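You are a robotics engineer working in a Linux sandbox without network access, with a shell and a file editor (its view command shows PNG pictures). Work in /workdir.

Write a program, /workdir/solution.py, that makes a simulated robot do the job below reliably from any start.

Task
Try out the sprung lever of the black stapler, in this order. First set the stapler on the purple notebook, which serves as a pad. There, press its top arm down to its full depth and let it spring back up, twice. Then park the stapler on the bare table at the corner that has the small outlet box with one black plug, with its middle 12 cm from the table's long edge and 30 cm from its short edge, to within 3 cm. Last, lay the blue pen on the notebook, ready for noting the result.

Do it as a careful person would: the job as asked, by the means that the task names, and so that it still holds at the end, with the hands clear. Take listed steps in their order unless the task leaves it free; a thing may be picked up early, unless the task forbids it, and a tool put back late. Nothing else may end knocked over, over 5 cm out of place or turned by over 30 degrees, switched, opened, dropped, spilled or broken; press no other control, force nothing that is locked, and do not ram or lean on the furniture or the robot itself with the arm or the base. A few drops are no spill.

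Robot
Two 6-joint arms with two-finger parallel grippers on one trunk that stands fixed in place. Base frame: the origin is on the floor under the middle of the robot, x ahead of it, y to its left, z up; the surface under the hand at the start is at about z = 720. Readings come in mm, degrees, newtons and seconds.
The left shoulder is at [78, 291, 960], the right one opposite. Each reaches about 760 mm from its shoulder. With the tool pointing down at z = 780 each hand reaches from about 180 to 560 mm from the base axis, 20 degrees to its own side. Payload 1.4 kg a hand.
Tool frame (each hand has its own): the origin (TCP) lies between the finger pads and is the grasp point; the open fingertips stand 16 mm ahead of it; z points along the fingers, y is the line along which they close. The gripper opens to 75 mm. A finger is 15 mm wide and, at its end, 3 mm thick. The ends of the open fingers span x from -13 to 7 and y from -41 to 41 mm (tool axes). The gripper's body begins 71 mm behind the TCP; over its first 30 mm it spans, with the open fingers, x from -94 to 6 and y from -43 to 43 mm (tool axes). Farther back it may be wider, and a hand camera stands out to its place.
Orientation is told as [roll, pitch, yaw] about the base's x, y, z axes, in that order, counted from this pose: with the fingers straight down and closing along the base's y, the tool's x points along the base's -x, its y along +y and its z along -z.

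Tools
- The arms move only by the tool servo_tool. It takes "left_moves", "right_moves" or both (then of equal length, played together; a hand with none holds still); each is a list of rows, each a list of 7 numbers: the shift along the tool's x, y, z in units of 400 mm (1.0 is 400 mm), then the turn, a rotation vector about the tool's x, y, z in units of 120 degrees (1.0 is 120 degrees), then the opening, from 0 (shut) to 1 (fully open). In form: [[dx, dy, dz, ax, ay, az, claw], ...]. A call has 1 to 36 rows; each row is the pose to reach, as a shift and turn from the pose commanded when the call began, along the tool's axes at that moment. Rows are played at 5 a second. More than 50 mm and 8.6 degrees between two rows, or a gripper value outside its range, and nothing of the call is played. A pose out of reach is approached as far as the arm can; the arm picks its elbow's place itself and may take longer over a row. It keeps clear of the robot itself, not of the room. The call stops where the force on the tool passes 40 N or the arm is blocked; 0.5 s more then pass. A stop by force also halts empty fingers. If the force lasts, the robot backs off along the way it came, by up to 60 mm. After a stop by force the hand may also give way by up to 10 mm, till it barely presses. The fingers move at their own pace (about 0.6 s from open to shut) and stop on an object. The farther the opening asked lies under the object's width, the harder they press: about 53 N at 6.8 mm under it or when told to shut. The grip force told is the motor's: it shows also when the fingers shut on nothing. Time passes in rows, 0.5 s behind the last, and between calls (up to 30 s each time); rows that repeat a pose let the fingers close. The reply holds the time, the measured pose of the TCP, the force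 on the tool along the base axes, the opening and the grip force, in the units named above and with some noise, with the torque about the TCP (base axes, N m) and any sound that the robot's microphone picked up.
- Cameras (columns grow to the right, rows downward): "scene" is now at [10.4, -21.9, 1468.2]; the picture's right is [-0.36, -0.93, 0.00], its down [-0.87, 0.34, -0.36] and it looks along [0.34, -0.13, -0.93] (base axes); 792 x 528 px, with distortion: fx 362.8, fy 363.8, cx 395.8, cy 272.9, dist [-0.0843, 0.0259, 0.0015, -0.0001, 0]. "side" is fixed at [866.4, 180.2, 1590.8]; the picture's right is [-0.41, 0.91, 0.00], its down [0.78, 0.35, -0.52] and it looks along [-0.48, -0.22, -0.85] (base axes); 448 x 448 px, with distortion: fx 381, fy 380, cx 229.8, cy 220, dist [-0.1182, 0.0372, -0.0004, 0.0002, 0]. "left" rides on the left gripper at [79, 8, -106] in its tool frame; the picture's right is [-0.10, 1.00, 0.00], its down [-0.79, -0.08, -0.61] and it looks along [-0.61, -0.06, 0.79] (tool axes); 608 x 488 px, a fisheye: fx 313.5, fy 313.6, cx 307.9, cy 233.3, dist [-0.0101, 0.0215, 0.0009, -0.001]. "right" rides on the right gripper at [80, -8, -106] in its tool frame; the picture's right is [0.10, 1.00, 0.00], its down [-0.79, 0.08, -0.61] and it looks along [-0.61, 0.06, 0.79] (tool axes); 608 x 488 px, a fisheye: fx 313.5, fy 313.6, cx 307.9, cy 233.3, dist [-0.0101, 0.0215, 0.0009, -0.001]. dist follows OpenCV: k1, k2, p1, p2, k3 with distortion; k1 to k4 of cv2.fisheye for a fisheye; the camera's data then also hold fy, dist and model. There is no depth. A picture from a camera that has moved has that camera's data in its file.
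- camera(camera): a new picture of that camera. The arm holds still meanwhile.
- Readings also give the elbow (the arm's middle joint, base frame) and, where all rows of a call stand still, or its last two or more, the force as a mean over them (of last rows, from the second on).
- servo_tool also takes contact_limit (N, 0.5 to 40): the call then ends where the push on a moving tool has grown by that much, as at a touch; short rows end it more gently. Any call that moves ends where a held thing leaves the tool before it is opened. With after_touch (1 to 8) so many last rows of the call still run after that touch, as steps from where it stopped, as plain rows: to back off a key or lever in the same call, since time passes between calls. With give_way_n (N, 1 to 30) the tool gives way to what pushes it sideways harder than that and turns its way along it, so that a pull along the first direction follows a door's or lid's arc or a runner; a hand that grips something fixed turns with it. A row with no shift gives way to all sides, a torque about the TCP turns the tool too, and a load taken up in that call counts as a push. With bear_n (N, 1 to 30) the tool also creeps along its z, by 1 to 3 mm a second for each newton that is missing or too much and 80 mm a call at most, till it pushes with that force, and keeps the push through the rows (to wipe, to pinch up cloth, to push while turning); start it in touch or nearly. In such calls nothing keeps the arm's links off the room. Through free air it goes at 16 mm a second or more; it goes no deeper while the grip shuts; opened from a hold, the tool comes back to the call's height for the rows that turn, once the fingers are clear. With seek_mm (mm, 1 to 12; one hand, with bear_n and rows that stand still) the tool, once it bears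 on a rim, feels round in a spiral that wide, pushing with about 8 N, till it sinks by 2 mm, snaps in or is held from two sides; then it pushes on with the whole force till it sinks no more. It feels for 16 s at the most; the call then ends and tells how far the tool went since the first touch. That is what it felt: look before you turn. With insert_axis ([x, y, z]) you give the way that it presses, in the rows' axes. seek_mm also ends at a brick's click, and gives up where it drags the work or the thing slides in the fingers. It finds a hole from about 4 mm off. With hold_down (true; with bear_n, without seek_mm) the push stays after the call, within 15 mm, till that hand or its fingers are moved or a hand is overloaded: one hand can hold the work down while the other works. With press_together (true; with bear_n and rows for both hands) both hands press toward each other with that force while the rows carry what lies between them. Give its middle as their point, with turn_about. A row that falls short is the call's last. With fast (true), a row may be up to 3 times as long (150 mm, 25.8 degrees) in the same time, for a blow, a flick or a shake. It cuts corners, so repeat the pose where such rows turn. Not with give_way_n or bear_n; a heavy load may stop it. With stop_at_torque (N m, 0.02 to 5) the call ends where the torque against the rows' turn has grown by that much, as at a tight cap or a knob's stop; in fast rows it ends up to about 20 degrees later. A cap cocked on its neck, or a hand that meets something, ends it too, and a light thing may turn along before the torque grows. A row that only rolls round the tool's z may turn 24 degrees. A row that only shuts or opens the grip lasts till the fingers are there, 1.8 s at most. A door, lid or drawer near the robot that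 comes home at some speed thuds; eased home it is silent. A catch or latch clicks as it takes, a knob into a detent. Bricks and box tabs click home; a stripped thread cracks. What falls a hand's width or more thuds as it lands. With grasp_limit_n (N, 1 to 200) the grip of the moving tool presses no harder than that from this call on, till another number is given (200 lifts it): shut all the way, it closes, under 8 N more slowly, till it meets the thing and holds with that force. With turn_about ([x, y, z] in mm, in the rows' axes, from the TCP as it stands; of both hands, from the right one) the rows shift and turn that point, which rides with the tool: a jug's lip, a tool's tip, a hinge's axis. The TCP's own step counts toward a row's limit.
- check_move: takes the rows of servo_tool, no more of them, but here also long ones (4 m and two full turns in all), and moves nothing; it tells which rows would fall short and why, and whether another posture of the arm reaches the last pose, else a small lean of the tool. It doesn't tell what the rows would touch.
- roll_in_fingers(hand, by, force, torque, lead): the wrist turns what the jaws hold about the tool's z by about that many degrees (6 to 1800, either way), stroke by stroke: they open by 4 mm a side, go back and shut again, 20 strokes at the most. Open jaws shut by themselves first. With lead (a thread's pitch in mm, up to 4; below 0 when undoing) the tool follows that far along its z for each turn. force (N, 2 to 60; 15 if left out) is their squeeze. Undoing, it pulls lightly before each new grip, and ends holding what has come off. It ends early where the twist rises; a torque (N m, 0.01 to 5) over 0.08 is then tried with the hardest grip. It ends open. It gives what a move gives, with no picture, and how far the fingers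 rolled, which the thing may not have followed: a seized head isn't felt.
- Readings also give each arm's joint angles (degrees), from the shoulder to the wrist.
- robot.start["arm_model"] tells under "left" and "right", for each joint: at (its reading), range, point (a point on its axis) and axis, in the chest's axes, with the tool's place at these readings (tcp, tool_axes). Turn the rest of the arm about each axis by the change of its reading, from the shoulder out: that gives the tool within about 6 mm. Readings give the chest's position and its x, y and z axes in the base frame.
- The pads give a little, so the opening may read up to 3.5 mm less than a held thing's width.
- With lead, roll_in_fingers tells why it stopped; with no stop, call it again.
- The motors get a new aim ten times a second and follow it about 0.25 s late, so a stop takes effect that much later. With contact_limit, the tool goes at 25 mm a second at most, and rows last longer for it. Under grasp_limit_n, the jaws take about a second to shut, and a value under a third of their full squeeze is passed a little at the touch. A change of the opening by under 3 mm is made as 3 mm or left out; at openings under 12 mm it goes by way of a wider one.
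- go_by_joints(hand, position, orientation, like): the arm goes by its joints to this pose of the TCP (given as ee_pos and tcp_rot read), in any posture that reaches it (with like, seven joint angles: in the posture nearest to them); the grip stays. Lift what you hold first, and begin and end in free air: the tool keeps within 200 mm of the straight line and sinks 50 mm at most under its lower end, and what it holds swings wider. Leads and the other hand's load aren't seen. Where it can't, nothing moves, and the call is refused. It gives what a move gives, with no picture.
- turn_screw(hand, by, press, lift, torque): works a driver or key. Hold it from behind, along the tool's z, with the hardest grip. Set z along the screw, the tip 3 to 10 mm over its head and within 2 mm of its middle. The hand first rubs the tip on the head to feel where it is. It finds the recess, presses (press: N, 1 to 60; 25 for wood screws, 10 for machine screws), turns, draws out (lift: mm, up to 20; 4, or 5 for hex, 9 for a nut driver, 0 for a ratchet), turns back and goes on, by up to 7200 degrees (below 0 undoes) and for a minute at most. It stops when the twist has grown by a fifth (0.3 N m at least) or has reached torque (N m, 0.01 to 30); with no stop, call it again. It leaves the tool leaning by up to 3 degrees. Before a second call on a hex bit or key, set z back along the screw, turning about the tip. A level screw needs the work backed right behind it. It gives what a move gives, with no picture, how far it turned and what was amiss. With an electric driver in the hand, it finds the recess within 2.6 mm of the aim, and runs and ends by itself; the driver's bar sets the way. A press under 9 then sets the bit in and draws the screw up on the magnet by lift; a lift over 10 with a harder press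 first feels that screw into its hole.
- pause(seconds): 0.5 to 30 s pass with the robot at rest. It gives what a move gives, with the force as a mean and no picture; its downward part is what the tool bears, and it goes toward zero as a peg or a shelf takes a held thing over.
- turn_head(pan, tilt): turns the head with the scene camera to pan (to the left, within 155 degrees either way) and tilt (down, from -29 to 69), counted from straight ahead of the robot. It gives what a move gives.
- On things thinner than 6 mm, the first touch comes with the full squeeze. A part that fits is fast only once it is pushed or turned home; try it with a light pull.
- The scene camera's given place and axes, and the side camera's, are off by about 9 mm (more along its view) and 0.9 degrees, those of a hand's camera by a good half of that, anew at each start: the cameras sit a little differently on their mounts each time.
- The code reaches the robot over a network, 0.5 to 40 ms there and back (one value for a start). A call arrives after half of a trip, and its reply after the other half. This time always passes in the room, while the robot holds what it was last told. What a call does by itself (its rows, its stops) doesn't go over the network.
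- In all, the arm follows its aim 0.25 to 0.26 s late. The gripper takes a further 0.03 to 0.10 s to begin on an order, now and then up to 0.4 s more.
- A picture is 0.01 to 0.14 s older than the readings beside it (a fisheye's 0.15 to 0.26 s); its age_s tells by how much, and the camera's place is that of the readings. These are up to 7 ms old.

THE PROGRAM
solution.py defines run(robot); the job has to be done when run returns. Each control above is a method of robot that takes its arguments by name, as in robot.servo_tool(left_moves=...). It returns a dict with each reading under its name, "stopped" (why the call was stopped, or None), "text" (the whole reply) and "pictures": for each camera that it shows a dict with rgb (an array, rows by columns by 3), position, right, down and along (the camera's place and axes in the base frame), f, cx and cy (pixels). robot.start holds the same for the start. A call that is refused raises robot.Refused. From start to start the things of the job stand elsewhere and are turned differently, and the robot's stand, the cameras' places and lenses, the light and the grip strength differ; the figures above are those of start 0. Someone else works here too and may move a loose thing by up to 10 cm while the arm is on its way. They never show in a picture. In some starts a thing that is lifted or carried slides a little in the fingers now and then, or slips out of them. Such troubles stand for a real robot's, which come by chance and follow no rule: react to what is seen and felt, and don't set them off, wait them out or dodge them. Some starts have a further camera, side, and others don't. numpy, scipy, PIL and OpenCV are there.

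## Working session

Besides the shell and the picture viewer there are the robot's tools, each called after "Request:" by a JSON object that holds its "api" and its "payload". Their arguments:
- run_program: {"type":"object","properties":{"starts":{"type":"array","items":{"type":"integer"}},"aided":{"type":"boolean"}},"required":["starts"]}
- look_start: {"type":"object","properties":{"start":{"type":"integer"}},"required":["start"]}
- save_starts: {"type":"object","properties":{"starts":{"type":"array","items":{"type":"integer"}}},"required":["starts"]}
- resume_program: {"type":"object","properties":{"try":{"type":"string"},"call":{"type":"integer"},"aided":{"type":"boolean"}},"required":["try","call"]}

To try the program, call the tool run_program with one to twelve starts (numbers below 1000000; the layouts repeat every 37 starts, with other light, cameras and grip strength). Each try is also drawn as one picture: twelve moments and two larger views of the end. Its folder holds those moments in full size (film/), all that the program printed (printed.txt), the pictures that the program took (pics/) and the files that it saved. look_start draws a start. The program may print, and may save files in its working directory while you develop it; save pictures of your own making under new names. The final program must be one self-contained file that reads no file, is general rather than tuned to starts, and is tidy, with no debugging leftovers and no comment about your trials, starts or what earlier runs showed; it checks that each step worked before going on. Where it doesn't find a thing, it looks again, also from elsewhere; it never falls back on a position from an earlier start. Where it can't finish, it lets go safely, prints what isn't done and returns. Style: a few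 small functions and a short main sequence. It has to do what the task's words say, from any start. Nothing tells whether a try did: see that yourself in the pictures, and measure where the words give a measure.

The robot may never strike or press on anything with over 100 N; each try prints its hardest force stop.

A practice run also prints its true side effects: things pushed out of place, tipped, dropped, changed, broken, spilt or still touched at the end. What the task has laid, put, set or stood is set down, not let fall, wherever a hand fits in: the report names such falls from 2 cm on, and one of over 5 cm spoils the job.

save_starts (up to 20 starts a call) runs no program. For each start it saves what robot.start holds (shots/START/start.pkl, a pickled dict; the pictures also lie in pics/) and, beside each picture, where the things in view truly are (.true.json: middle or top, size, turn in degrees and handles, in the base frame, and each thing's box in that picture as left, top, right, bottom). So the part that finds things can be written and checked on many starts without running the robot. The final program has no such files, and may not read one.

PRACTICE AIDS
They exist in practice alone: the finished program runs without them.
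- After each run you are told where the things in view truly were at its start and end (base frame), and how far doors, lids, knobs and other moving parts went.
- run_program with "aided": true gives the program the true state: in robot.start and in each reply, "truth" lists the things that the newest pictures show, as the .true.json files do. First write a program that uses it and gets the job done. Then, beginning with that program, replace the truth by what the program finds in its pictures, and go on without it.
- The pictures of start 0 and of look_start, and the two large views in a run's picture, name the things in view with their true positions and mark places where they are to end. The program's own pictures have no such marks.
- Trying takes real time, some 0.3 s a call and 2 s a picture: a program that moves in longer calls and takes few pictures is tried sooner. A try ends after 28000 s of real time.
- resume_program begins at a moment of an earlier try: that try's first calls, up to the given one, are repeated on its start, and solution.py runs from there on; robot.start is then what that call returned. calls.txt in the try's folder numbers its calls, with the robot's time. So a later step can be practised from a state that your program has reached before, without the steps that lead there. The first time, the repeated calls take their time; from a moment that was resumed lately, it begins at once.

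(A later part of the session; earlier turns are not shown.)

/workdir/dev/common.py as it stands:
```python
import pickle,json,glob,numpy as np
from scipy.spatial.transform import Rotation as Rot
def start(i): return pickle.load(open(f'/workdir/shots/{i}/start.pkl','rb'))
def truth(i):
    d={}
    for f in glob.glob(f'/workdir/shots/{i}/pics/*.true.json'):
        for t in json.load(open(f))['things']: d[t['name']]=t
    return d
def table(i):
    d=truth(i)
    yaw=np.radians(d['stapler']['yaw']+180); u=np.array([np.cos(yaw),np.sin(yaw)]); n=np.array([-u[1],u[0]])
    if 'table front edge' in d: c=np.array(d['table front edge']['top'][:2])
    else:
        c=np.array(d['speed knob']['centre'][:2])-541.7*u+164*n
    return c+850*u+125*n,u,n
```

```bash
cd /workdir/dev; cat p3_vision.py; cat debug.py; cat build.sh ed.py
```

```text
# ---------------------------------------------------------------- seeing

CELL = 3.0
GRID = np.stack(np.meshgrid(np.arange(0, 1050, CELL), np.arange(-810, 870, CELL), TABLE, indexing="ij"), -1)[:, :, 0]
TABLE_THICKNESS = 20
MOUNT_SPREAD = np.array([0.9, 0.9, 0.9, 7, 7, 10])      # of the head camera's turn and shift, in its own axes
LEAST_CONTRAST = {"notebook": 0.4, "stapler": 0.55, "pen": 0.38}


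def loft(*stations):
    """Points of a convex part with rounded upper edges, from (x, half width, bottom, top, radius)."""
    return np.array([(x, side * (w - inset * r), z) for x, w, low, high, r in stations for side in (-1, 1)
                     for inset, z in ((0, low), (0, high - r), (0.3, high - 0.3 * r), (1, high))], float)


def rod(start, end, radius):
    return np.array([(x, *(radius * heading(a)[:2] + [0, 5])) for x in (start, end) for a in range(0, 360, 30)])


SHAPES = {
    "stapler": {"black": [loft((-75, 11, 0, 4, 2), (-66, 19, 0, 4, 2), (66, 19, 0, 4, 2), (75, 11, 0, 4, 2)),
                          loft((-68, 13, 0, 34, 2), (-42, 13, 0, 34, 2)),
                          loft((-69, 15.5, 31, 42, 9), (-58, 18, 28, 42, 9), (-20, 18, 30, 49, 7),
                               (25, 18, 35, 54, 7), (63, 16, 44, 56, 10), (69, 7, 40, 48, 5))]},
    "notebook": {"purple": [loft((-105, 77, 10, 13, 0), (105, 77, 10, 13, 0))]},
    "pen": {"blue": [rod(-62, 22, 4.5)], "black": [rod(25, 56, 4.5)]},
}


def parts_of(name):
    return sum(SHAPES[name].values(), [])


def hand_parts(arm):
    """The fingers and the body of a gripper, as convex parts."""
    finger = np.array([(7, 0, 16), (-8, 0, 16), (7, 4, 16), (-8, 4, 16),
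                       (7, 0, -60), (-70, 0, -60), (7, 28, -50), (-70, 28, -50)], float) + [0, arm.gap / 2, 0]
    body = np.array(list(product((-94, 6), (-45, 45), (-65, -101))), float)
    return [arm.p + part @ arm.R.T for part in (finger, finger * [1, -1, 1], body)]


def silhouette(parts, shape):
    mask = np.zeros(shape, np.uint8)
    for pixels in parts:
        cv2.fillConvexPoly(mask, cv2.convexHull((16 * pixels).astype(np.int32)), 1, shift=4)
    return mask


def grown(mask, by):
    return cv2.dilate(mask, cv2.getStructuringElement(cv2.MORPH_ELLIPSE, (2 * by + 1,) * 2))


def colour_matches(rgb):
    """How well each pixel matches each colour of the job, from -1 to 1, whatever the light."""
    rgb = cv2.GaussianBlur(rgb.astype(np.float32), (0, 0), 0.7) + 8
    tint, light = np.log(rgb[..., ::2] / rgb[..., 1:2]), rgb.max(-1)
    grey = (np.abs(tint).max(-1) < 0.2) & (light > 25) & (light < 0.7 * np.median(light))
    red, blue = np.moveaxis(tint - (np.median(tint[grey], 0) if grey.any() else 0), -1, 0)
    wood, chroma = np.minimum(red - 0.22, 0.05 - blue) / 0.06, np.hypot(red, blue)
    light /= np.median(light[wood > 1] if (wood > 1).any() else light)
    black = np.maximum((0.7 - light - chroma) / 0.15, -chroma / 0.17)
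    purple = np.maximum(np.minimum(blue - 0.17, red + 0.05) / 0.12, np.minimum(black, 0))
    match = dict(wood=wood, black=black, purple=purple, blue=(blue - 2.5 * red - 0.15) / 0.25,
                 white=np.minimum(light - 0.85, 0.2 - chroma) / 0.1)
    return {colour: np.clip(m, -1, 1).astype(np.float32) for colour, m in match.items()}


def camera_axes(picture):
    return np.array([picture["right"], picture["down"], picture["along"]])


class View:
    """A picture: where points fall in it, and which colours they have."""

    def __init__(self, picture):
        self.picture, self.match, self.tcp = picture, colour_matches(picture["rgb"]), None

    def pixels(self, points):
        c = self.picture
        x, y, z = np.moveaxis((points - c["position"]) @ camera_axes(c).T, -1, 0)
        k = c["dist"]
        if c["model"] == "fisheye":
            r = np.hypot(x, y) + 1e-9
            angle = np.arctan2(r, z)
            scale = angle * np.polyval([*k[::-1], 1], angle ** 2) / r
            u, v = x * scale, y * scale
        else:
            x, y = x / np.maximum(z, 1), y / np.maximum(z, 1)
            r2 = np.minimum(x * x + y * y, 3)
            scale = np.polyval([k[4], k[1], k[0], 1], r2)
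            u = x * scale + 2 * k[2] * x * y + k[3] * (r2 + 2 * x * x)
            v = y * scale + 2 * k[3] * x * y + k[2] * (r2 + 2 * y * y)
        return np.clip(np.stack([c["cx"] + c["f"] * u, c["cy"] + c["fy"] * v], -1), -2000, 3000)

    def ignore(self, parts, margin):
        """Take no evidence from where these convex parts are."""
        hidden = grown(silhouette([self.pixels(part) for part in parts], self.match["wood"].shape), margin)
        for match in self.match.values():
            match[hidden > 0] = 0

    def sample(self, colour, pixels):
        return cv2.remap(self.match[colour], pixels.astype(np.float32), None, cv2.INTER_LINEAR)

    def from_above(self, colour, height=0):
        """A colour's match over the cells of GRID, as if all stood this high over the table."""
        return self.sample(colour, self.pixels(GRID + height * UP))


def remounted(picture, error):
    """A picture with its camera turned and shifted on its mount."""
    axes = camera_axes(picture)
    right, down, along = Rotation.from_rotvec(error[:3], degrees=True).as_matrix().T @ axes
    return dict(picture, position=picture["position"] + error[3:] @ axes, right=right, down=down, along=along)


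def shared_marks(first, second):
    """Marks on the table, as they lie according to one view and according to another."""
    images, mask = [], grown(np.uint8(first.from_above("wood") > 0), 5)
    for view in (first, second):
        grey, pixels = cv2.cvtColor(view.picture["rgb"], cv2.COLOR_RGB2GRAY), np.float32(view.pixels(GRID))
        images.append(cv2.remap(grey, pixels, None, cv2.INTER_LINEAR))
        mask &= 1 - grown(1 - cv2.remap(np.ones_like(grey), pixels, None, cv2.INTER_NEAREST), 10)
    marks = cv2.goodFeaturesToTrack(images[0], 300, 0.01, 6, mask=mask)
    if marks is None:
        raise Trouble("the head does not see the table")
    again, found, _ = cv2.calcOpticalFlowPyrLK(*images, marks, None, winSize=(15, 15), maxLevel=3)
    return [GRID[0, 0] + CELL * cells[found > 0] @ np.eye(3)[[1, 0]] for cells in (marks, again)]


def mount_error(first, others):
    """How the head's camera must sit on its mount for views in several directions to agree about the table."""
    pairs = [(other, *shared_marks(first, other)) for other in others]

    def really(view, points, error):
        given, true = view.picture, remounted(view.picture, error)
        rays = (points - given["position"]) @ camera_axes(given).T @ camera_axes(true)
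        return true["position"] + rays * (TABLE - true["position"][2]) / rays[:, 2:]

    def misfit(error):
        height = remounted(first.picture, error)["position"][2] - TABLE
        gaps = [really(first, here, error) - really(other, there, error) for other, here, there in pairs]
        return np.r_[np.concatenate(gaps)[:, :2].ravel() * 750 / height, error / MOUNT_SPREAD]

    rough = least_squares(misfit, np.zeros(6), loss="soft_l1", x_scale=MOUNT_SPREAD).x
    return least_squares(misfit, rough, loss="cauchy", x_scale=MOUNT_SPREAD).x


def maximise(score, spread, rounds=18, count=100):
    """Search round zero for the arguments with the best score, by drawing ever closer samples."""
    random = np.random.default_rng(0)
    mean, cov = np.zeros(len(spread)), np.diag(np.square(spread))
    for k in range(rounds):
        trials = random.multivariate_normal(mean, cov, count if k else 6 * count)
        steps = trials[np.argsort(-score(trials))[:count // 8]] - mean
        mean, cov = mean + steps.mean(0), 0.35 * cov + 0.65 * np.cov(steps.T) + 0.3 * np.outer(*[steps.mean(0)] * 2)
    return mean


class Match(NamedTuple):
    """A fitted place; `score` ranks fits to the same patch, `contrast` (up to 1) tells how clear it is."""
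    place: Place
    middle: np.ndarray
    score: float
    contrast: float


def fit(view, name, guess, spread, height_spread=10):
    """The place near `guess` at which the thing's shape covers its colours best.

    A hand's camera may be tipped about the TCP, and be a little higher or lower, than it is read;
    the match's `middle` is where the thing appears with all that in it.
    """
    corners = view.pixels(placed(guess, np.concatenate(parts_of(name))))
    size = np.ptp(corners, axis=0).max() + 1
    step, origin = size / 130, corners.min(0) - 0.7 * size
    window = origin + step * np.stack(np.meshgrid(*map(np.arange, np.ptp(corners, axis=0) / step + 182)), -1)
    maps = [view.sample(colour, window) for colour in SHAPES[name]]
    spread = np.array([spread, spread, min(spread / 3, 6), *([] if view.tcp is None else [3, 3, height_spread])])

    def posed(part, trials):
        points = placed(Place(guess.at + np.c_[trials[:, :2], 0 * trials[:, 0]], guess.yaw + trials[:, 2]), part)
        if view.tcp is None:
            return points
        tip = Rotation.from_euler("xy", trials[:, 3:5], degrees=True).as_matrix()
        return view.tcp + (points - view.tcp + trials[:, 5, None, None] * UP) @ tip

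    def masks(trials):
        drawn = [zip(*((view.pixels(posed(part, trials)) - origin) / step for part in parts))
                 for parts in SHAPES[name].values()]
        return ([silhouette(parts, window.shape[:2]) for parts in trial] for trial in zip(*drawn))

    def covered(layers):
        return sum(cv2.countNonZero(mask) * cv2.mean(match, mask)[0] for mask, match in zip(layers, maps))

    def score(trials):
        return np.fromiter(map(covered, masks(trials)), float) - 0.004 * area * np.square(trials / spread).sum(1)

    area = np.sum(next(masks(0 * spread[None]))) + 1
    best = maximise(score, spread)
    layers = next(masks(best[None]))
    rims = [grown(mask, 9) - grown(mask, 3) for mask in layers]
    contrast = covered(layers) / (np.sum(layers) + 1) - covered(rims) / (np.sum(rims) + 1)
    fit.last = best
    return Match(Place(guess.at + [*best[:2], 0], guess.yaw + best[2]),
                 posed(SIZE[name][2] / 2 * UP[None], best[None])[0, 0], score(best[None])[0] * step ** 2, contrast / 2)


def fit_either_way(view, name, guess, spread):
    """As fit, for a thing that may also point the other way."""
    first = fit(view, name, guess, spread)
    if name == "notebook":
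        return first
    return max(first, fit(view, name, Place(guess.at, guess.yaw + 180), spread), key=lambda match: match.score)


def likely_places(view, name, region, level, count):
    """Places in a region of GRID where the thing's main colour forms a patch of about its shape."""
    colour, parts = next(iter(SHAPES[name].items()))
    points, yaws = np.concatenate(parts), np.arange(0, 180, 10.0)
    above, responses = view.from_above(colour, level - TABLE + points[:, 2].mean()), []
    for yaw in yaws:
        from_top = placed(Place(-points.mean(0)[0] * heading(yaw), yaw), points)
        shape = silhouette([from_top[:, 1::-1] / CELL + 60], (121, 121))
        blur = 2 + int(points[:, 2].max() / 2 / CELL)
        rim = grown(shape, blur + 4) - grown(shape, blur)
        responses.append(cv2.filter2D(above, -1, shape / shape.sum() - rim / rim.sum()))
    best, turn = np.where(region, np.max(responses, 0), -2), np.argmax(responses, 0)
    for _ in range(count):
        cell = np.unravel_index(best.argmax(), best.shape)
        yield Place(np.r_[GRID[cell][:2], level], yaws[turn[cell]])
        best[apart(GRID, GRID[cell]) < 70] = -2


def locate(view, name, corner, notebook):
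    """Where a thing lies, on the table near the robot or on the notebook, or None."""
    matches, region = [], corner.holds(GRID) & (apart(GRID, 0) < 950)
    for guess in likely_places(view, name, region, TABLE, 1 if name == "notebook" else 3):
        if notebook and margin_on(notebook, guess.at) > 0:
            guess = Place(guess.at + SIZE["notebook"][2] * UP, guess.yaw)
        matches.append(fit_either_way(view, name, guess, 18))
    best = max(matches, key=lambda match: match.contrast * corner.holds(match.place.at))
    locate.last[name] = [round(m.contrast * corner.holds(m.place.at), 2) for m in matches]
    return best.place if best.contrast > LEAST_CONTRAST[name] and corner.holds(best.place.at) else None
locate.last = {}


def wood_rims(view):
    """Rims of the large patches of wood, each with which of its points border on nothing that could hide more."""
    wood = cv2.morphologyEx((view.from_above("wood") > 0).astype(np.uint8), cv2.MORPH_OPEN, np.ones((3, 3), np.uint8))
    rims = sorted(cv2.findContours(wood, cv2.RETR_EXTERNAL, cv2.CHAIN_APPROX_NONE)[0], key=cv2.contourArea)[-4:]
    hidden = np.pad(view.from_above("black") >= 0, 1, constant_values=True)
    free = cv2.blur(hidden.astype(np.float32), (9, 9), borderType=cv2.BORDER_REPLICATE)[1:-1, 1:-1] < 0.15
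    for column, row in (rim[:, 0].T for rim in rims if cv2.contourArea(rim) > (100 / CELL) ** 2):
        yield GRID[row, column], free[row, column]


def straight_edges(rim, free):
    """For each half degree of inward direction, the length and offset of a patch's outer edge."""
    edges = []
    for inward in heading(np.arange(0, 360, 0.5)):
        depth = rim @ inward
        offsets = depth.min() + np.arange(0, 45, 1.5)
        near = (np.abs(depth[:, None] - offsets) < 3.5) & free[:, None]
        on_line = near[:, np.argmax(near.sum(0) - (depth[:, None] < offsets - 6).sum(0))]
        edges.append((CELL * on_line.sum(), depth[on_line].mean() - CELL / 2) if on_line.any() else (0, 0))
    return np.array(edges).T


def has_outlet_box(view, corner):
    """Whether a light box with a black plug on it stands by the corner's short edge."""
    plug = grown(np.pad(np.ones((1, 1), np.uint8), 20), 5)
    around = grown(plug, 9) - grown(plug, 4)
    response = np.minimum(cv2.filter2D(view.from_above("black", 55), -1, plug / plug.sum()),
                          cv2.filter2D(view.from_above("white", 55).clip(0), -1, 2 * around / around.sum()))
    near_corner = (np.abs(corner.distances(GRID) - [100, 250]) < [100, 250]).all(-1)
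    has_outlet_box.last = response[near_corner].max(initial=0)
    return response[near_corner].max(initial=0) > 0.4


def find_corner(view):
    """The table's corner with the outlet box, or None. The long edge is the one that the robot stands at."""
    found, eye = [], view.picture["position"]
    for rim in wood_rims(view):
        length, offset = straight_edges(*rim)
        pair = (np.argmax(length * np.roll(length, -180)) + np.array([0, 180])) % len(length)
        pair = pair[np.argsort(offset[pair])]
        directions = heading(pair / 2)
        side_face = np.maximum(0, offset[pair] - directions @ eye) * TABLE_THICKNESS / (eye[2] - TABLE)
        corner = Corner((offset[pair] + side_face) @ directions + TABLE * UP, *directions)
        if length[pair].min() > 90 and has_outlet_box(view, corner):
            found.append((length[pair].prod(), corner))
            find_corner.last = length[pair]
    return max(found, key=lambda option: option[0], default=(0, None))[1]


class Scene(NamedTuple):
    """The table's corner and the places of the things that were found."""
    corner: Corner
    places: dict

    def place(self, name):
        if name not in self.places:
            raise Trouble(f"the {name} was not found")
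        return self.places[name]

    def boxes_but(self, name):
        return [(place, SIZE[other]) for other, place in self.places.items() if other != name]

    def on_notebook(self, name):
        place, notebook = self.place(name), self.place("notebook")
        return margin_on(notebook, place.at) > 35 and margin_on(notebook, outline(name, place)).min() > -15

    def parking_error(self):
        return apart(self.place("stapler").at, self.corner.parking())


class Eyes:
    """The cameras, and what they have last shown."""

    def __init__(self, robot, arms):
        self.robot, self.arms, self.head, self.mount = robot, arms, None, np.zeros(6)
        self.corner, self.scene, self.doubt = None, None, None

    def view(self, camera):
        picture = self.robot.camera(camera=camera)["pictures"][camera]
        return View(remounted(picture, self.mount) if camera == "scene" else picture)

    def head_view(self, pan=0, tilt=58):
        if self.head != (pan, tilt):
            self.robot.turn_head(pan=pan, tilt=tilt)
            self.head = pan, tilt
        return self.view("scene")

    def hand_view(self, arm):
        view = self.view(arm.name)
        view.tcp = arm.p
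        view.ignore(hand_parts(arm), 10)
        return view

    def all_views(self):
        """The usual view first, then others for as long as they are asked for."""
        yield self.head_view()
        for pan, tilt in ((30, 52), (-30, 58), (0, 69), (65, 52)):
            yield self.head_view(pan, tilt)
        if "side" in self.robot.start["pictures"]:
            yield self.view("side")
        for bearing, arm in product((5, 40), self.arms):
            arm.swing(np.r_[bearing, ASIDE[1:]])
            view = self.hand_view(arm)
            arm.withdraw()
            yield view

    def survey(self):
        """Clear the view and find the corner and the things, looking from elsewhere for what is missing."""
        for arm in self.arms:
            arm.withdraw()
        if not self.mount.any():
            others = [self.head_view(0, 40), self.head_view(30, 58)]
            self.mount = mount_error(self.head_view(), others)
        self.corner = self.corner or next(filter(None, map(find_corner, self.all_views())), None)
        if not self.corner:
            raise Trouble("the table's corner with the outlet box was not found")
        places = {}
        for view in self.all_views():
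            for name in SIZE:
                place = places.get(name) or locate(view, name, self.corner, places.get("notebook"))
                if place:
                    places[name] = place
                if place and name == "stapler":
                    view.ignore([placed(place, part) for part in parts_of(name)], 1)
            if len(places) == len(SIZE):
                break
        if self.doubt:
            (arm, name, miss), self.doubt = self.doubt, None
            if name in places and apart(places[name].at, self.scene.place(name).at) < 10:
                arm.bias = arm.bias + miss
        self.scene = Scene(self.corner, places)
        return self.scene

    def expected(self, arm, name):
        at, yaw = self.scene.place(name)
        return Place(at + arm.bias, yaw)

    def levelled(self, name, match):
        """A hand's match as a place. Of the height that it shows, a good half is real."""
        level = self.scene.place(name).at[2]
        rise = match.middle[2] - SIZE[name][2] / 2 - level
        return Place(np.r_[match.place.at[:2], level + 0.6 * rise], match.place.yaw)

    def first_look(self, arm, name):
        """Find the thing with a hand's camera. A wide miss waits for the next survey to tell its cause."""
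        view, expected = self.hand_view(arm), self.expected(arm, name)
        match = fit_either_way(view, name, expected, 25)
        if match.contrast < 0.45:
            guess = next(likely_places(view, name, apart(GRID, expected.at) < 110, expected.at[2], 1))
            match = fit_either_way(view, name, guess, 18)
        if match.contrast < 0.45 or abs(wrap(match.place.yaw - expected.yaw, 180)) > 14:
            raise Trouble(f"the hand does not see the {name} where it was")
        miss = match.place.at - expected.at
        if np.linalg.norm(miss) > 35:
            self.doubt = arm, name, miss
            raise Trouble(f"the {name} is not where it was expected")
        arm.bias = arm.bias + miss
        return self.levelled(name, match)

    def next_look(self, arm, name, expected, least_contrast=0.4):
        match = fit(self.hand_view(arm), name, expected, 10)
        if match.contrast < least_contrast or apart(match.place.at, expected.at) > 30:
            raise Trouble(f"the {name} has moved")
        return self.levelled(name, match)

    def notebook_shift(self, arm, offset):
        """How far the hand finds the notebook from its surveyed place plus `offset`, if that is enough to matter."""
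        at, yaw = self.scene.place("notebook")
        expected = Place(at + offset * [1, 1, 0], yaw)
        match = fit(self.hand_view(arm), "notebook", expected, 30)
        miss = apart(match.place.at, expected.at)
        if match.contrast < 0.15 or miss > 70:
            raise Trouble("the notebook is not under the hand")
        return (match.place.at - expected.at) * (miss > 22)



# ---- development logging (not part of the final program)
import pickle, sys, time
np.set_printoptions(precision=1,suppress=True,linewidth=160)
LOG=open('log.txt','w'); NPIC=[0]; KNOWN={}; STATE={}
def log(*a): print(*a,file=LOG,flush=True)
def note(r):
    t=r.get('truth')
    for x in ((t['things'] if isinstance(t,dict) else t) or []) if t else []: KNOWN[x['name']]=x
def fmt(p): return 'None' if p is None else f"({p.at[0]:.0f},{p.at[1]:.0f},{p.at[2]:.0f} y{wrap(p.yaw):.0f})"
def _view(s,camera):
    r=s.robot.camera(camera=camera); note(r); who=[sys._getframe(k).f_code.co_name for k in (2,3)]
    arm={a.name:a for a in s.arms}.get(camera)
    if camera=='scene': r['pictures'][camera]=remounted(r['pictures'][camera],s.mount)
    d=dict(kind=who[0],who=who,cam=r['pictures'][camera],camera=camera,known={k:v for k,v in KNOWN.items() if k in ('stapler','stapler arm','pen','notebook')})
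    if arm: d.update(p=arm.p,R=arm.R,gap=arm.gap,arm=arm.name,holding=arm.holding,**{k:(tuple(v) if k=='expected' else v) for k,v in sys._getframe(2).f_locals.items() if k in('name','expected')})
    pickle.dump(d,open(f'v{NPIC[0]:03d}.pkl','wb'))
    log('PIC',NPIC[0],camera,*who,*[(KNOWN[n]['centre'],KNOWN[n]['yaw'],KNOWN[n]['tilt']) for n in ('stapler','notebook','pen') if n in KNOWN]); NPIC[0]+=1
    return View(r['pictures'][camera])
Eyes.view=_view
def wrapf(owner,name,after):
    get=(lambda:globals()[name]) if owner is None else (lambda:getattr(owner,name)); f=get()
    def g(*a,**k):
        try: r=f(*a,**k)
        except Trouble as t:
            if not getattr(t,'logged',0): t.logged=1; log('!!',name,t)
            raise
        after(r,*a); return r
    g.__dict__=f.__dict__
    if owner is None: globals()[name]=g
    else: setattr(owner,name,g)
wrapf(None,'fit',lambda r,v,n,g,s: v.tcp is not None and log(f'#{"h" if sys._getframe(2).f_code.co_name=="check" else ""} fit {n} {fmt(g)}->{fmt(r.place)} s{r.score:.0f} c{r.contrast:.2f}',fit.last[3:]))
wrapf(Eyes,'survey',lambda r,e: log('# survey',*[f'{n}{fmt(p)}{[float(v) for v in sorted(locate.last[n])[::-1][:2]]}' for n,p in r.places.items()],'park',r.corner.parking()[:2],'bias',*[a.bias[:2] for a in e.arms],find_corner.last,f'o{has_outlet_box.last:.1f}',f"perr {r.parking_error():.0f}" if 'stapler' in r.places else ''))
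wrapf(Eyes,'notebook_shift',lambda r,*a: r.any() and log('# nbshift',r))
wrapf(None,'mount_error',lambda r,*a: log('# mount',r))
wrapf(Load,'check',lambda r,l: l.slide.any() and log('# slide',l.slide))
for n in ('first_look','next_look'): wrapf(Eyes,n,lambda *a:0)
for n in ('pick_up','press_once','move_thing','try_lever'): wrapf(None,n,lambda *a:0)
wrapf(None,'plan_transfer',lambda r,*a: log('# plan',a[1],r and (r.arm.name,[int(x) for x in r.grip],fmt(r.end),int(r.p[:,2].max()-720-GRIP_HEIGHT[a[1]]))))
wrapf(None,'plan_press',lambda r,*a: log('# press',r[0].name,[int(x) for x in r[1]]))
wrapf(None,'due_step',lambda r,s,t: log('## STEP',r,'presses',t['presses']))
_send=Arm.send
def send(s,rows):
    who=[]; f=sys._getframe(1)
    while f and len(who)<4:
        if f.f_code.co_name not in('play','glide','g','send'): who.append(f.f_code.co_name)
        f=f.f_back
    try: _send(s,rows)
    except Trouble as t: t.logged=1; log('!! send',t); raise
    finally: log(' ',s.name[0],'send/'+'/'.join(who),len(rows),s.p,'Fz',s.push,'gap',s.gap)
Arm.send=send
#!/bin/bash
cd /workdir/dev
cat p0_head.py p1_arm.py p2_plan.py p3_vision.py p4_task.py "$@" > ../solution.py
python3 -m py_compile ../solution.py && rm -rf ../__pycache__ && wc -l ../solution.py
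def sub(path, a, b, new):
    s=open(path).read(); i=s.index(a); j=s.index(b,i) if b else len(s)
    open(path,'w').write(s[:i]+new+s[j:])
def rep(path, a, b):
    s=open(path).read(); assert s.count(a)==1,(a,s.count(a)); open(path,'w').write(s.replace(a,b))
```

```bash
cd /workdir; ls; ls runs | tail -5; ls runs/022; cat dev/lg.py dev/brief.py dev/t_plan.py; ls shots | head -80
```

```text
dev
pics
runs
shots
solution.py
start0
tmp
022_start46
022_start48
022_start54
022_start58
022_start60
import sys,re,glob
run=sorted(glob.glob(f'/workdir/runs/*{sys.argv[1]}'))[-1]
L=open(f'{run}/log.txt').read().split('\n'); full=len(sys.argv)>2
a,b=(int(sys.argv[2]),int(sys.argv[3])) if full else (-1,999); n=-1; out=[]; last=None
for l in L:
    if l.startswith('PIC'): n=int(l.split()[1])
    if not a<=n<b or not l: continue
    m=re.match(r'\s+(\w) send/(\S+) (\d+) \[(.*)\] Fz (\S+) gap (\S+)',l)
    if m:
        if not full: continue
        w=m[2].split('/')[0]; w='wd' if 'withdraw' in m[2] else w; p=[round(float(v)) for v in m[4].split()]
        t=f"({p[0]},{p[1]},{p[2]} F{float(m[5]):.0f}"+(f" g{m[6]})" if last is None or abs(float(m[6])-last[1])>.4 else ')')
        if last and last[0]==w and out[-1][0]==' ': out[-1]+=t
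        else: out.append(f' {m[1]} {w} '+t)
        last=(w,float(m[6]))
    elif l.startswith(('PIC','#h')) and not full: continue
    else: out.append((f'[{n}]' if l.startswith(('!!','## ')) else '')+re.sub(r'\.0\b','',l).replace(', ',',').replace('np.float64','').replace('np.float32',''))
print(run); print('\n'.join(out))
import sys,glob,re
for run in sorted(glob.glob(f'/workdir/runs/{sys.argv[1]}_*'),key=lambda r:int(r.split('start')[1])):
    out=[]; n=-1; hmin=1
    for l in open(run+'/log.txt'):
        if l.startswith('PIC'): n=int(l.split()[1])
        elif l.startswith('!!'): out.append(f'[{n}]'+l[2:90].strip())
        elif l.startswith('# slide'): 
            if not out or 'slide' not in out[-1]: out.append(f'[{n}]'+l[2:].strip())
        elif l.startswith('# nbshift'): out.append(l[2:].strip())
        elif l.startswith('# fit notebook'): out.append('nb'+re.search(r' c(\S+)',l)[1])
        elif l.startswith('# press'): out.append('P'+l[8]+l[l.index('['):].strip().replace(' ',''))
        elif l.startswith('#h'): hmin=min(hmin,float(re.search(r' c(\S+)',l)[1]))
        elif l.startswith('# plan') and 'None' not in l: m=re.search(r"plan (\w)\w+ \('(\w)\w+', (\[.*\])",l); out.append(m[1]+m[2]+m[3].replace(' ',''))
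        elif l.startswith('# survey') and 'perr' in l: pe=int(l.split('perr')[1]); out.append(f'e{pe}') if pe<60 and f'e{pe}' not in out[-2:] else 0
    print(run.split('_')[-1],' '.join(out),'hmin',hmin)
import sys,time,types
from common import start,truth,table
exec(open('p0_head.py').read()+open('p1_arm.py').read()+open('p2_plan.py').read())
np.set_printoptions(precision=0,suppress=True,linewidth=160)
def world(i):
    d=truth(i);C,u,n=table(i)
    W={k:Place(np.array([*d[k]['centre'][:2],720.]),d[k]['yaw']+o) for k,o in (('stapler',180),('notebook',90),('pen',0))}
    return W,Corner(np.r_[C,720],-np.r_[u,0],-np.r_[n,0])
def show(p,W,name):
    if p is None: return 'NONE'
    q=p.arm.inverse(*[a[None] for a in hand_pose(W[name],p.grip,GRIP_HEIGHT[name])])[0][0]
    return f"{p.arm.name[0]} {','.join(str(int(x)) for x in p.grip)} e{q[2]:.0f} y{p.end.yaw:.0f} l{int(p.p[:,2].max()-720-GRIP_HEIGHT[name])} m{p.arm.inverse(p.p,p.R)[0][:,2].min():.0f}"
if __name__=='__main__':
  for i in range(27):
    rb=types.SimpleNamespace(start=start(i)); arms=[Arm(rb,'left'),Arm(rb,'right')]
    W,co=world(i); t=time.time()
    bx=lambda n:[(W[k],SIZE[k]) for k in W if k!=n]
    a=plan_transfer(arms,'stapler',W['stapler'],*spots_on_notebook('stapler',W['notebook'],co),bx('stapler')); s=show(a,W,'stapler')
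    if a: W['stapler']=a.end
    b=plan_transfer(arms,'stapler',W['stapler'],*spots_on_table('stapler',co.parking(),(0,10),co,bx('stapler')),bx('stapler')); s+=' | '+show(b,W,'stapler')
    if b: W['stapler']=b.end
    c=plan_transfer(arms,'pen',W['pen'],*spots_on_notebook('pen',W['notebook'],co),bx('pen')); s+=' | '+show(c,W,'pen')
    print(i,s,f'{time.time()-t:.0f}s',flush=True)
0
1
10
11
12
13
14
15
16
17
18
19
2
20
21
22
23
24
25
26
3
4
5
6
7
8
9ls: cannot access 'runs/022': No such file or directory
```

```bash
cd /workdir; ls runs/022_start60 | head -60; cd dev; python3 lg.py 022_start60; cat common.py; python3 -c "
from common import *
d=truth(23)
for k,v in d.items(): print(k,{a:b for a,b in v.items() if a in('centre','yaw','size')})
print(table(23))
"
```

```text
calls.txt
film
film.png
log.txt
pics
printed.txt
solution.py
v000.pkl
v001.pkl
v002.pkl
v003.pkl
v004.pkl
v005.pkl
v006.pkl
v007.pkl
v008.pkl
v009.pkl
v010.pkl
v011.pkl
v012.pkl
v013.pkl
v014.pkl
v015.pkl
v016.pkl
v017.pkl
v018.pkl
v019.pkl
v020.pkl
v021.pkl
v022.pkl
v023.pkl
v024.pkl
v025.pkl
v026.pkl
v027.pkl
v028.pkl
v029.pkl
v030.pkl
v031.pkl
v032.pkl
v033.pkl
v034.pkl
v035.pkl
v036.pkl
v037.pkl
v038.pkl
v039.pkl
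v040.pkl
v041.pkl
v042.pkl
v043.pkl
v044.pkl
v045.pkl
v046.pkl
v047.pkl
v048.pkl
v049.pkl
v050.pkl
v051.pkl
v052.pkl
/workdir/runs/022_start60
# mount [ 0.   0.9 -0.6  2.8 -5.2 -0.4]
# survey notebook(296,-192,720 y123)[0.88] stapler(561,-28,720 y43)[0.75,0.31] pen(709,207,720 y-103)[0.48,0.24] park [518.3  36.3] bias [0. 0.] [0. 0.] [192. 378.] o1 perr 78
[4]## STEP set the stapler on the notebook presses 0
# plan stapler ('right',[0,31,0,-5],'(296,-192,733 y96)',43)
# fit stapler (561,-28,720 y43)->(564,-24,720 y44) s8891 c0.93 [-2.4  3.1  4.1]
# fit stapler (561,-28,720 y-137)->(560,-28,720 y-135) s8393 c0.90 [-4.9  4.9  4.5]
# fit stapler (564,-24,725 y44)->(561,-21,725 y44) s15814 c0.80 [-2.1  2.9  1.4]
# fit stapler (561,-21,724 y44)->(559,-22,724 y44) s24779 c0.71 [-1.6  2.3  4.3]
# fit notebook (295,-188,720 y123)->(303,-191,720 y121) s41136 c0.43 [0.5 1.4 3.7]
# survey notebook(295,-192,720 y123)[0.77] stapler(299,-195,733 y95)[0.86,0.31] pen(709,207,720 y-103)[0.48,0.24] park [518.3  36.3] bias [0. 0.] [0. 0.] [192. 378.] o1 perr 319
[22]## STEP press the stapler twice presses 0
# press right [0,18,0,0]
# fit stapler (299,-195,733 y95)->(299,-187,733 y94) s5505 c0.74 [-2.   3.3 -5.6]
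# fit stapler (299,-195,733 y-85)->(301,-192,733 y-85) s5185 c0.71 [-4.3  2.  -4.3]
# fit stapler (299,-187,731 y94)->(298,-186,731 y95) s17046 c0.87 [-2.   2.1  3.3]
# fit stapler (298,-186,734 y95)->(299,-186,734 y94) s16316 c0.85 [-2.4  2.6 -0. ]
# fit stapler (299,-186,734 y94)->(300,-185,734 y94) s16480 c0.86 [-2.2  2.1  0.4]
# survey notebook(296,-192,720 y123)[0.77] stapler(300,-194,733 y95)[0.86,0.31] pen(709,207,720 y-103)[0.48,0.24] park [518.3  36.3] bias [0. 0.] [0. 0.] [192. 378.] o1 perr 317
[27]## STEP park the stapler presses 2
# plan stapler ('left',[180,31,0,8],'(518,36,720 y96)',43)
# fit stapler (300,-194,733 y95)->(290,-210,733 y94) s5575 c0.83 [-2.   0.2  1.1]
# fit stapler (300,-194,733 y-85)->(291,-216,733 y-87) s5125 c0.81 [-4.5 -1.1 -0.9]
# fit stapler (290,-210,732 y94)->(288,-209,732 y94) s11683 c0.68 [-2.2 -0.3  2.8]
# fit stapler (288,-209,734 y94)->(288,-205,734 y95) s19207 c0.62 [-0.6  0.3  3.2]
# survey notebook(296,-191,720 y123)[0.88] stapler(517,41,720 y95)[0.79,0.31] pen(709,207,720 y-103)[0.48,0.24] park [518.3  36.3] bias [0. 0.] [0. 0.] [192. 378.] o1 perr 5
[45]## STEP lay the pen on the notebook presses 2
# plan pen ('left',[132,49,-7,0],'(296,-191,733 y108)',86)
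# fit pen (709,207,720 y-103)->(718,209,720 y-101) s1774 c0.83 [ 0.9  0.5 -1.2]
# fit pen (709,207,720 y77)->(720,246,720 y80) s1017 c0.60 [0.2 0.1 1.4]
# fit pen (718,209,719 y-101)->(712,205,719 y-101) s4550 c0.81 [0.7 0.2 3.5]
# fit pen (712,205,722 y-101)->(712,204,722 y-102) s4354 c0.80 [ 0.8 -0.3  0.7]
[48]!! pick_up the fingers did not close on the pen
# survey notebook(296,-192,720 y123)[0.88] stapler(516,41,720 y95)[0.79,0.31] pen(709,207,720 y-103)[0.48,0.23] park [518.3  36.3] bias [9.1 1.6] [0. 0.] [192. 378.] o1 perr 5
[49]## STEP lay the pen on the notebook presses 2
# plan pen ('left',[60,49,7,0],'(296,-192,733 y-84)',86)
# fit pen (718,209,720 y-103)->(710,189,720 y-101) s1302 c0.80 [ 0.1  0.3 -3.1]
# fit pen (718,209,720 y77)->(721,227,720 y76) s604 c0.56 [ 1.8  1.9 -9. ]
# fit pen (710,189,718 y-101)->(708,192,718 y-99) s3629 c0.80 [-0.5  0.2  1.8]
# fit pen (708,192,720 y-99)->(711,193,720 y-96) s3618 c0.71 [-0.5  1.5  1. ]
[52]!! pick_up the fingers did not close on the pen
# survey notebook(296,-192,720 y123)[0.88] stapler(516,41,720 y95)[0.79,0.31] pen(718,218,720 y-90)[0.62,0.23] park [518.3  36.3] bias [  1.9 -18. ] [0. 0.] [192. 378.] o1 perr 5
[53]## STEP lay the pen on the notebook presses 2
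# plan pen ('left',[48,45,14,0],'(296,-192,733 y-84)',86)
# fit pen (720,200,720 y-90)->(720,205,720 y-88) s1854 c0.91 [-1.  -0.1 -1.6]
# fit pen (720,200,720 y90)->(728,246,720 y87) s1048 c0.64 [ 2.4 -0.3 -7.7]
# fit pen (720,205,719 y-88)->(718,204,719 y-89) s3988 c0.84 [-0.4  0.2  2.8]
# fit pen (718,204,721 y-89)->(717,205,721 y-88) s4088 c0.81 [-1.   0.5  0.1]
[56]!! pick_up the fingers did not close on the pen
# survey notebook(296,-192,720 y123)[0.88] stapler(516,41,720 y95)[0.79,0.31] pen(718,219,720 y-90)[0.61,0.24] park [518.3  36.3] bias [  2.6 -13.1] [0. 0.] [192. 378.] o1 perr 5
[57]## STEP lay the pen on the notebook presses 2
# plan pen ('left',[60,49,0,0],'(296,-192,733 y-84)',86)
# fit pen (720,206,720 y-90)->(732,207,720 y-91) s1634 c0.85 [ 1.7 -0.4 -5.1]
# fit pen (720,206,720 y90)->(740,248,720 y85) s1038 c0.64 [ 3.4 -0.6 -8.6]
# fit pen (732,207,717 y-91)->(727,206,717 y-92) s3630 c0.84 [ 2.  -1.4  1.4]
# fit pen (727,206,719 y-92)->(702,227,719 y-89) s3724 c0.50 [-3.3 -0.1  8.1]
[60]!! next_look the pen has moved
# survey notebook(296,-192,720 y123)[0.88] stapler(516,41,720 y95)[0.79,0.31] pen(718,219,720 y-90)[0.61,0.23] park [518.3  36.3] bias [ 14.  -11.5] [0. 0.] [192. 378.] o1 perr 5
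[61]## STEP lay the pen on the notebook presses 2
# plan pen ('left',[60,49,7,0],'(296,-192,733 y-84)',86)
# fit pen (732,207,720 y-90)->(730,206,720 y-89) s1755 c0.85 [ 1.1 -0.8 -3.9]
# fit pen (732,207,720 y90)->(740,247,720 y86) s1072 c0.64 [ 3.7 -0.8 -9.4]
# fit pen (730,206,718 y-89)->(726,208,718 y-90) s3766 c0.79 [ 1.1 -1.4  3.7]
# fit pen (726,208,721 y-90)->(722,210,721 y-84) s3034 c0.63 [-1.5  0.1  0.6]
[64]!! pick_up the fingers did not close on the pen
# survey notebook(297,-192,720 y123)[0.88] stapler(516,41,720 y95)[0.79,0.31] pen(717,221,720 y-86)[0.6,0.24] park [518.3  36.3] bias [ 12.2 -12.9] [0. 0.] [192. 378.] o1 perr 5
[65]## STEP lay the pen on the notebook presses 2
# plan pen ('left',[36,49,14,-18],'(297,-192,733 y-84)',86)
# fit pen (729,209,720 y-86)->(716,209,720 y-84) s1344 c0.87 [-2.1 -0.4  3. ]
# fit pen (729,209,720 y94)->(732,239,720 y91) s619 c0.57 [  3.8  -2.1 -14.7]
# fit pen (716,209,720 y-84)->(716,207,720 y-85) s2685 c0.84 [-0.5 -0.1  1. ]
# fit pen (716,207,721 y-85)->(716,207,721 y-86) s2480 c0.63 [-0.4 -0.2  0.1]
[68]!! send it slipped out of the fingers
# fit pen (654,-108,720 y130)->(675,-140,720 y126) s32 c0.18 [-2.4 -1.5  7.9]
# fit pen (654,-108,720 y-50)->(662,-124,720 y-52) s38 c0.16 [ 0.2 -0.4  6.2]
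# fit pen (636,-216,720 y20)->(664,-216,720 y27) s-15 c0.18 [-0.3 -0.2 -1.6]
# fit pen (636,-216,720 y-160)->(662,-202,720 y-173) s16 c0.12 [-5.6  1.6 -5.2]
# fit pen (528,90,720 y140)->(530,70,720 y128) s-10 c0.08 [ 1.  -1.   0.2]
# fit pen (528,90,720 y-40)->(533,66,720 y-52) s-11 c0.08 [ 1.1 -1.   0.4]
# fit pen (696,-192,720 y30)->(739,-168,720 y33) s44 c0.34 [ 1.8 -2.3  3.4]
# fit pen (696,-192,720 y-150)->(742,-172,720 y-149) s9 c0.33 [ 3.7 -4.5  0.2]
# fit pen (945,-87,720 y10)->(956,-83,720 y8) s-4 c0.00 [-2.1  8.3  9.8]
# fit pen (945,-87,720 y-170)->(958,-84,720 y-170) s-4 c0.00 [-2.7  7.9  7.9]
# fit pen (678,-498,720 y150)->(699,-470,720 y146) s-7 c0.05 [-2.7  4.1  2.6]
# fit pen (678,-498,720 y-30)->(699,-469,720 y-34) s-7 c0.04 [-2.9  3.9  2.4]
# fit pen (654,-111,720 y140)->(689,-143,720 y142) s26 c0.19 [-3.2 -2.7  6.5]
# fit pen (654,-111,720 y-40)->(679,-128,720 y-32) s27 c0.18 [-0.5 -1.   3.1]
# fit pen (636,-219,720 y20)->(668,-220,720 y23) s-9 c0.25 [-0.1 -0.5 -4.5]
# fit pen (636,-219,720 y-160)->(662,-232,720 y-174) s-14 c0.20 [ 0.8 -3.4 -4.5]
# fit pen (531,96,720 y160)->(532,69,720 y156) s5 c0.05 [3.5 0.8 2.5]
# fit pen (531,96,720 y-20)->(538,65,720 y-22) s-10 c0.06 [4.  1.6 2.9]
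# fit pen (684,-180,720 y30)->(727,-162,720 y28) s49 c0.35 [ 1.9 -2.3  1.8]
# fit pen (684,-180,720 y-150)->(729,-174,720 y-157) s11 c0.32 [ 3.1 -4.7 -1.8]
# fit pen (669,-78,720 y20)->(669,-69,720 y18) s52 c0.09 [-0.6  3.   5.4]
# fit pen (669,-78,720 y-160)->(655,-76,720 y-163) s80 c0.15 [0.5 0.3 3.8]
# fit pen (504,6,720 y100)->(500,34,720 y98) s21 c0.09 [-5.8  1.4  6. ]
# fit pen (504,6,720 y-80)->(503,14,720 y-80) s-1 c0.15 [-1.2  0.   0.5]
# survey notebook(297,-192,720 y124)[0.88] stapler(517,41,720 y95)[0.79,0.31] park [518.3  36.3] bias [ -0.6 -12. ] [0. 0.] [192. 378.] o1 perr 5
[78]!! due_step the pen was not found
# fit pen (657,-111,720 y130)->(679,-137,720 y129) s34 c0.19 [-1.6 -2.2  7.1]
# fit pen (657,-111,720 y-50)->(667,-130,720 y-51) s38 c0.15 [ 0.1 -0.   3.8]
# fit pen (639,-219,720 y20)->(665,-217,720 y28) s-4 c0.20 [-0.3 -0.  -1.5]
# fit pen (639,-219,720 y-160)->(658,-208,720 y-172) s17 c0.13 [-6.5  2.7 -5.3]
# fit pen (531,-36,720 y140)->(546,-25,720 y131) s-7 c0.07 [-4.4  0.  -3.1]
# fit pen (531,-36,720 y-40)->(548,-29,720 y-49) s-7 c0.07 [-4.3  0.2 -2.8]
# fit pen (696,-192,720 y30)->(738,-169,720 y32) s45 c0.34 [ 1.7 -2.1  1.7]
# fit pen (696,-192,720 y-150)->(740,-172,720 y-151) s9 c0.31 [ 3.7 -4.5 -0.1]
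# fit pen (654,-360,720 y10)->(661,-360,720 y10) s-1 c0.06 [0.3 1.6 1.9]
# fit pen (654,-360,720 y-170)->(661,-377,720 y-168) s1 c0.01 [2.8 2.3 3.9]
# fit pen (537,-9,720 y40)->(528,-8,720 y49) s67 c0.13 [-2.8  1.2  4.5]
# fit pen (537,-9,720 y-140)->(540,15,720 y-123) s-15 c0.08 [-0.7 -1.5  1.1]
# fit pen (657,-111,720 y140)->(688,-137,720 y142) s30 c0.19 [-2.3 -2.6  6.5]
# fit pen (657,-111,720 y-40)->(680,-127,720 y-29) s30 c0.19 [-0.5 -0.9  5.3]
# fit pen (639,-222,720 y20)->(680,-224,720 y25) s-24 c0.23 [ 0.4 -1.8 -3.9]
# fit pen (639,-222,720 y-160)->(669,-238,720 y-173) s-10 c0.19 [ 0.8 -3.6 -3.8]
# fit pen (531,96,720 y160)->(532,74,720 y154) s8 c0.06 [2.3 0.5 2.1]
# fit pen (531,96,720 y-20)->(538,69,720 y-23) s-7 c0.06 [3.1 1.5 2.5]
# fit pen (684,-180,720 y30)->(725,-160,720 y29) s47 c0.34 [ 2.3 -2.  -1. ]
# fit pen (684,-180,720 y-150)->(733,-173,720 y-157) s12 c0.31 [ 3.2 -4.9 -1.2]
# fit pen (672,-78,720 y20)->(674,-72,720 y15) s54 c0.11 [-0.7  3.   6.1]
# fit pen (672,-78,720 y-160)->(660,-77,720 y-163) s76 c0.15 [0.5 0.1 1.8]
# fit pen (504,6,720 y100)->(504,17,720 y100) s-1 c0.05 [-1.5  0.3  1. ]
# fit pen (504,6,720 y-80)->(504,14,720 y-80) s-1 c0.10 [-1.1  0.2  0.8]
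# survey notebook(296,-192,720 y123)[0.88] stapler(517,41,720 y96)[0.8,0.31] park [518.3  36.3] bias [ -0.6 -12. ] [0. 0.] [192. 378.] o1 perr 5
[88]!! due_step the pen was not found
import pickle,json,glob,numpy as np
from scipy.spatial.transform import Rotation as Rot
def start(i): return pickle.load(open(f'/workdir/shots/{i}/start.pkl','rb'))
def truth(i):
    d={}
    for f in glob.glob(f'/workdir/shots/{i}/pics/*.true.json'):
        for t in json.load(open(f))['things']: d[t['name']]=t
    return d
def table(i):
    d=truth(i)
    yaw=np.radians(d['stapler']['yaw']+180); u=np.array([np.cos(yaw),np.sin(yaw)]); n=np.array([-u[1],u[0]])
    if 'table front edge' in d: c=np.array(d['table front edge']['top'][:2])
    else:
        c=np.array(d['speed knob']['centre'][:2])-541.7*u+164*n
    return c+850*u+125*n,u,n
stapler {'centre': [556.0, -29.0, 736.0], 'size': [150.0, 38.0, 32.0], 'yaw': -135.0}
notebook {'centre': [293.0, -195.0, 726.0], 'size': [155.0, 210.0, 13.0], 'yaw': 33.0}
stapler arm {'centre': [556.0, -30.0, 761.0]}
table front edge {'size': [1600.0, 230.0], 'yaw': -135.0}
pen {'centre': [703.0, 201.0, 725.0], 'size': [142.0, 12.0, 10.0], 'yaw': -100.0}
test probe {'centre': [456.0, -257.0, 726.0], 'size': [111.0, 14.0, 14.0], 'yaw': -135.0}
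printed wheel {'centre': [545.0, -194.0, 760.0]}
motor test rig {'centre': [595.0, -143.0, 751.0], 'size': [170.0, 76.0, 62.0], 'yaw': -135.0}
USB cable {'centre': [554.0, -312.0, 735.0]}
long link {'centre': [337.0, -436.0, 728.0], 'size': [145.0, 44.0, 17.0], 'yaw': -127.0}
speed knob {'centre': [630.0, -90.0, 752.0]}
red meter lead {'centre': [406.0, -428.0, 726.0]}
USB plug {'centre': [637.0, -209.0, 752.0], 'size': [12.0, 11.0, 24.0], 'yaw': -141.0}
black meter lead {'centre': [658.0, -176.0, 732.0]}
meter dial {'centre': [597.0, -379.0, 755.0]}
(array([643.65241636, 332.42911166]), array([0.70710678, 0.70710678]), array([-0.70710678,  0.70710678]))
```

Request:
{"api": "look_start", "payload": {"start": 23}}

```text
t: 0.0
left_ee_pos: [356.7, 170.9, 937.7]
left_tcp_rot: [0.2, -0.4, -0.1]
left_force: [0.3, 0.4, 0.8]
left_moment: [0.0, 0.04, -0.05]
left_finger_gap: 75.0
left_gripper_force: 0.0
left_joint angles: [20.9, 20.5, 0.0, 89.8, 69.4, 90.4, 20.8]
left_elbow: [165.0, 260.2, 1206.9]
right_ee_pos: [309.7, -127.5, 1001.9]
right_tcp_rot: [0.0, -0.6, 0.1]
right_force: [-0.3, 0.2, 0.0]
right_moment: [-0.03, -0.01, 0.0]
right_finger_gap: 75.0
right_gripper_force: 0.1
right_joint angles: [30.6, 14.8, 0.0, 82.7, 82.0, 90.3, 30.5]
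right_elbow: [135.0, -255.0, 1214.8]
chest position: [0.1, 0.1, 960.1]
chest axes: [[1.0, 0.0002, 0.0], [-0.0002, 1.0, 0.0], [0.0, 0.0, 1.0]]
head pan, tilt: [-8.8, 62.4]
pictures: runs/023_start23/pics/000_scene.png, runs/023_start23/pics/000_right.png, runs/023_start23/pics/000_left.png, runs/023_start23/pics/000_side.png
```

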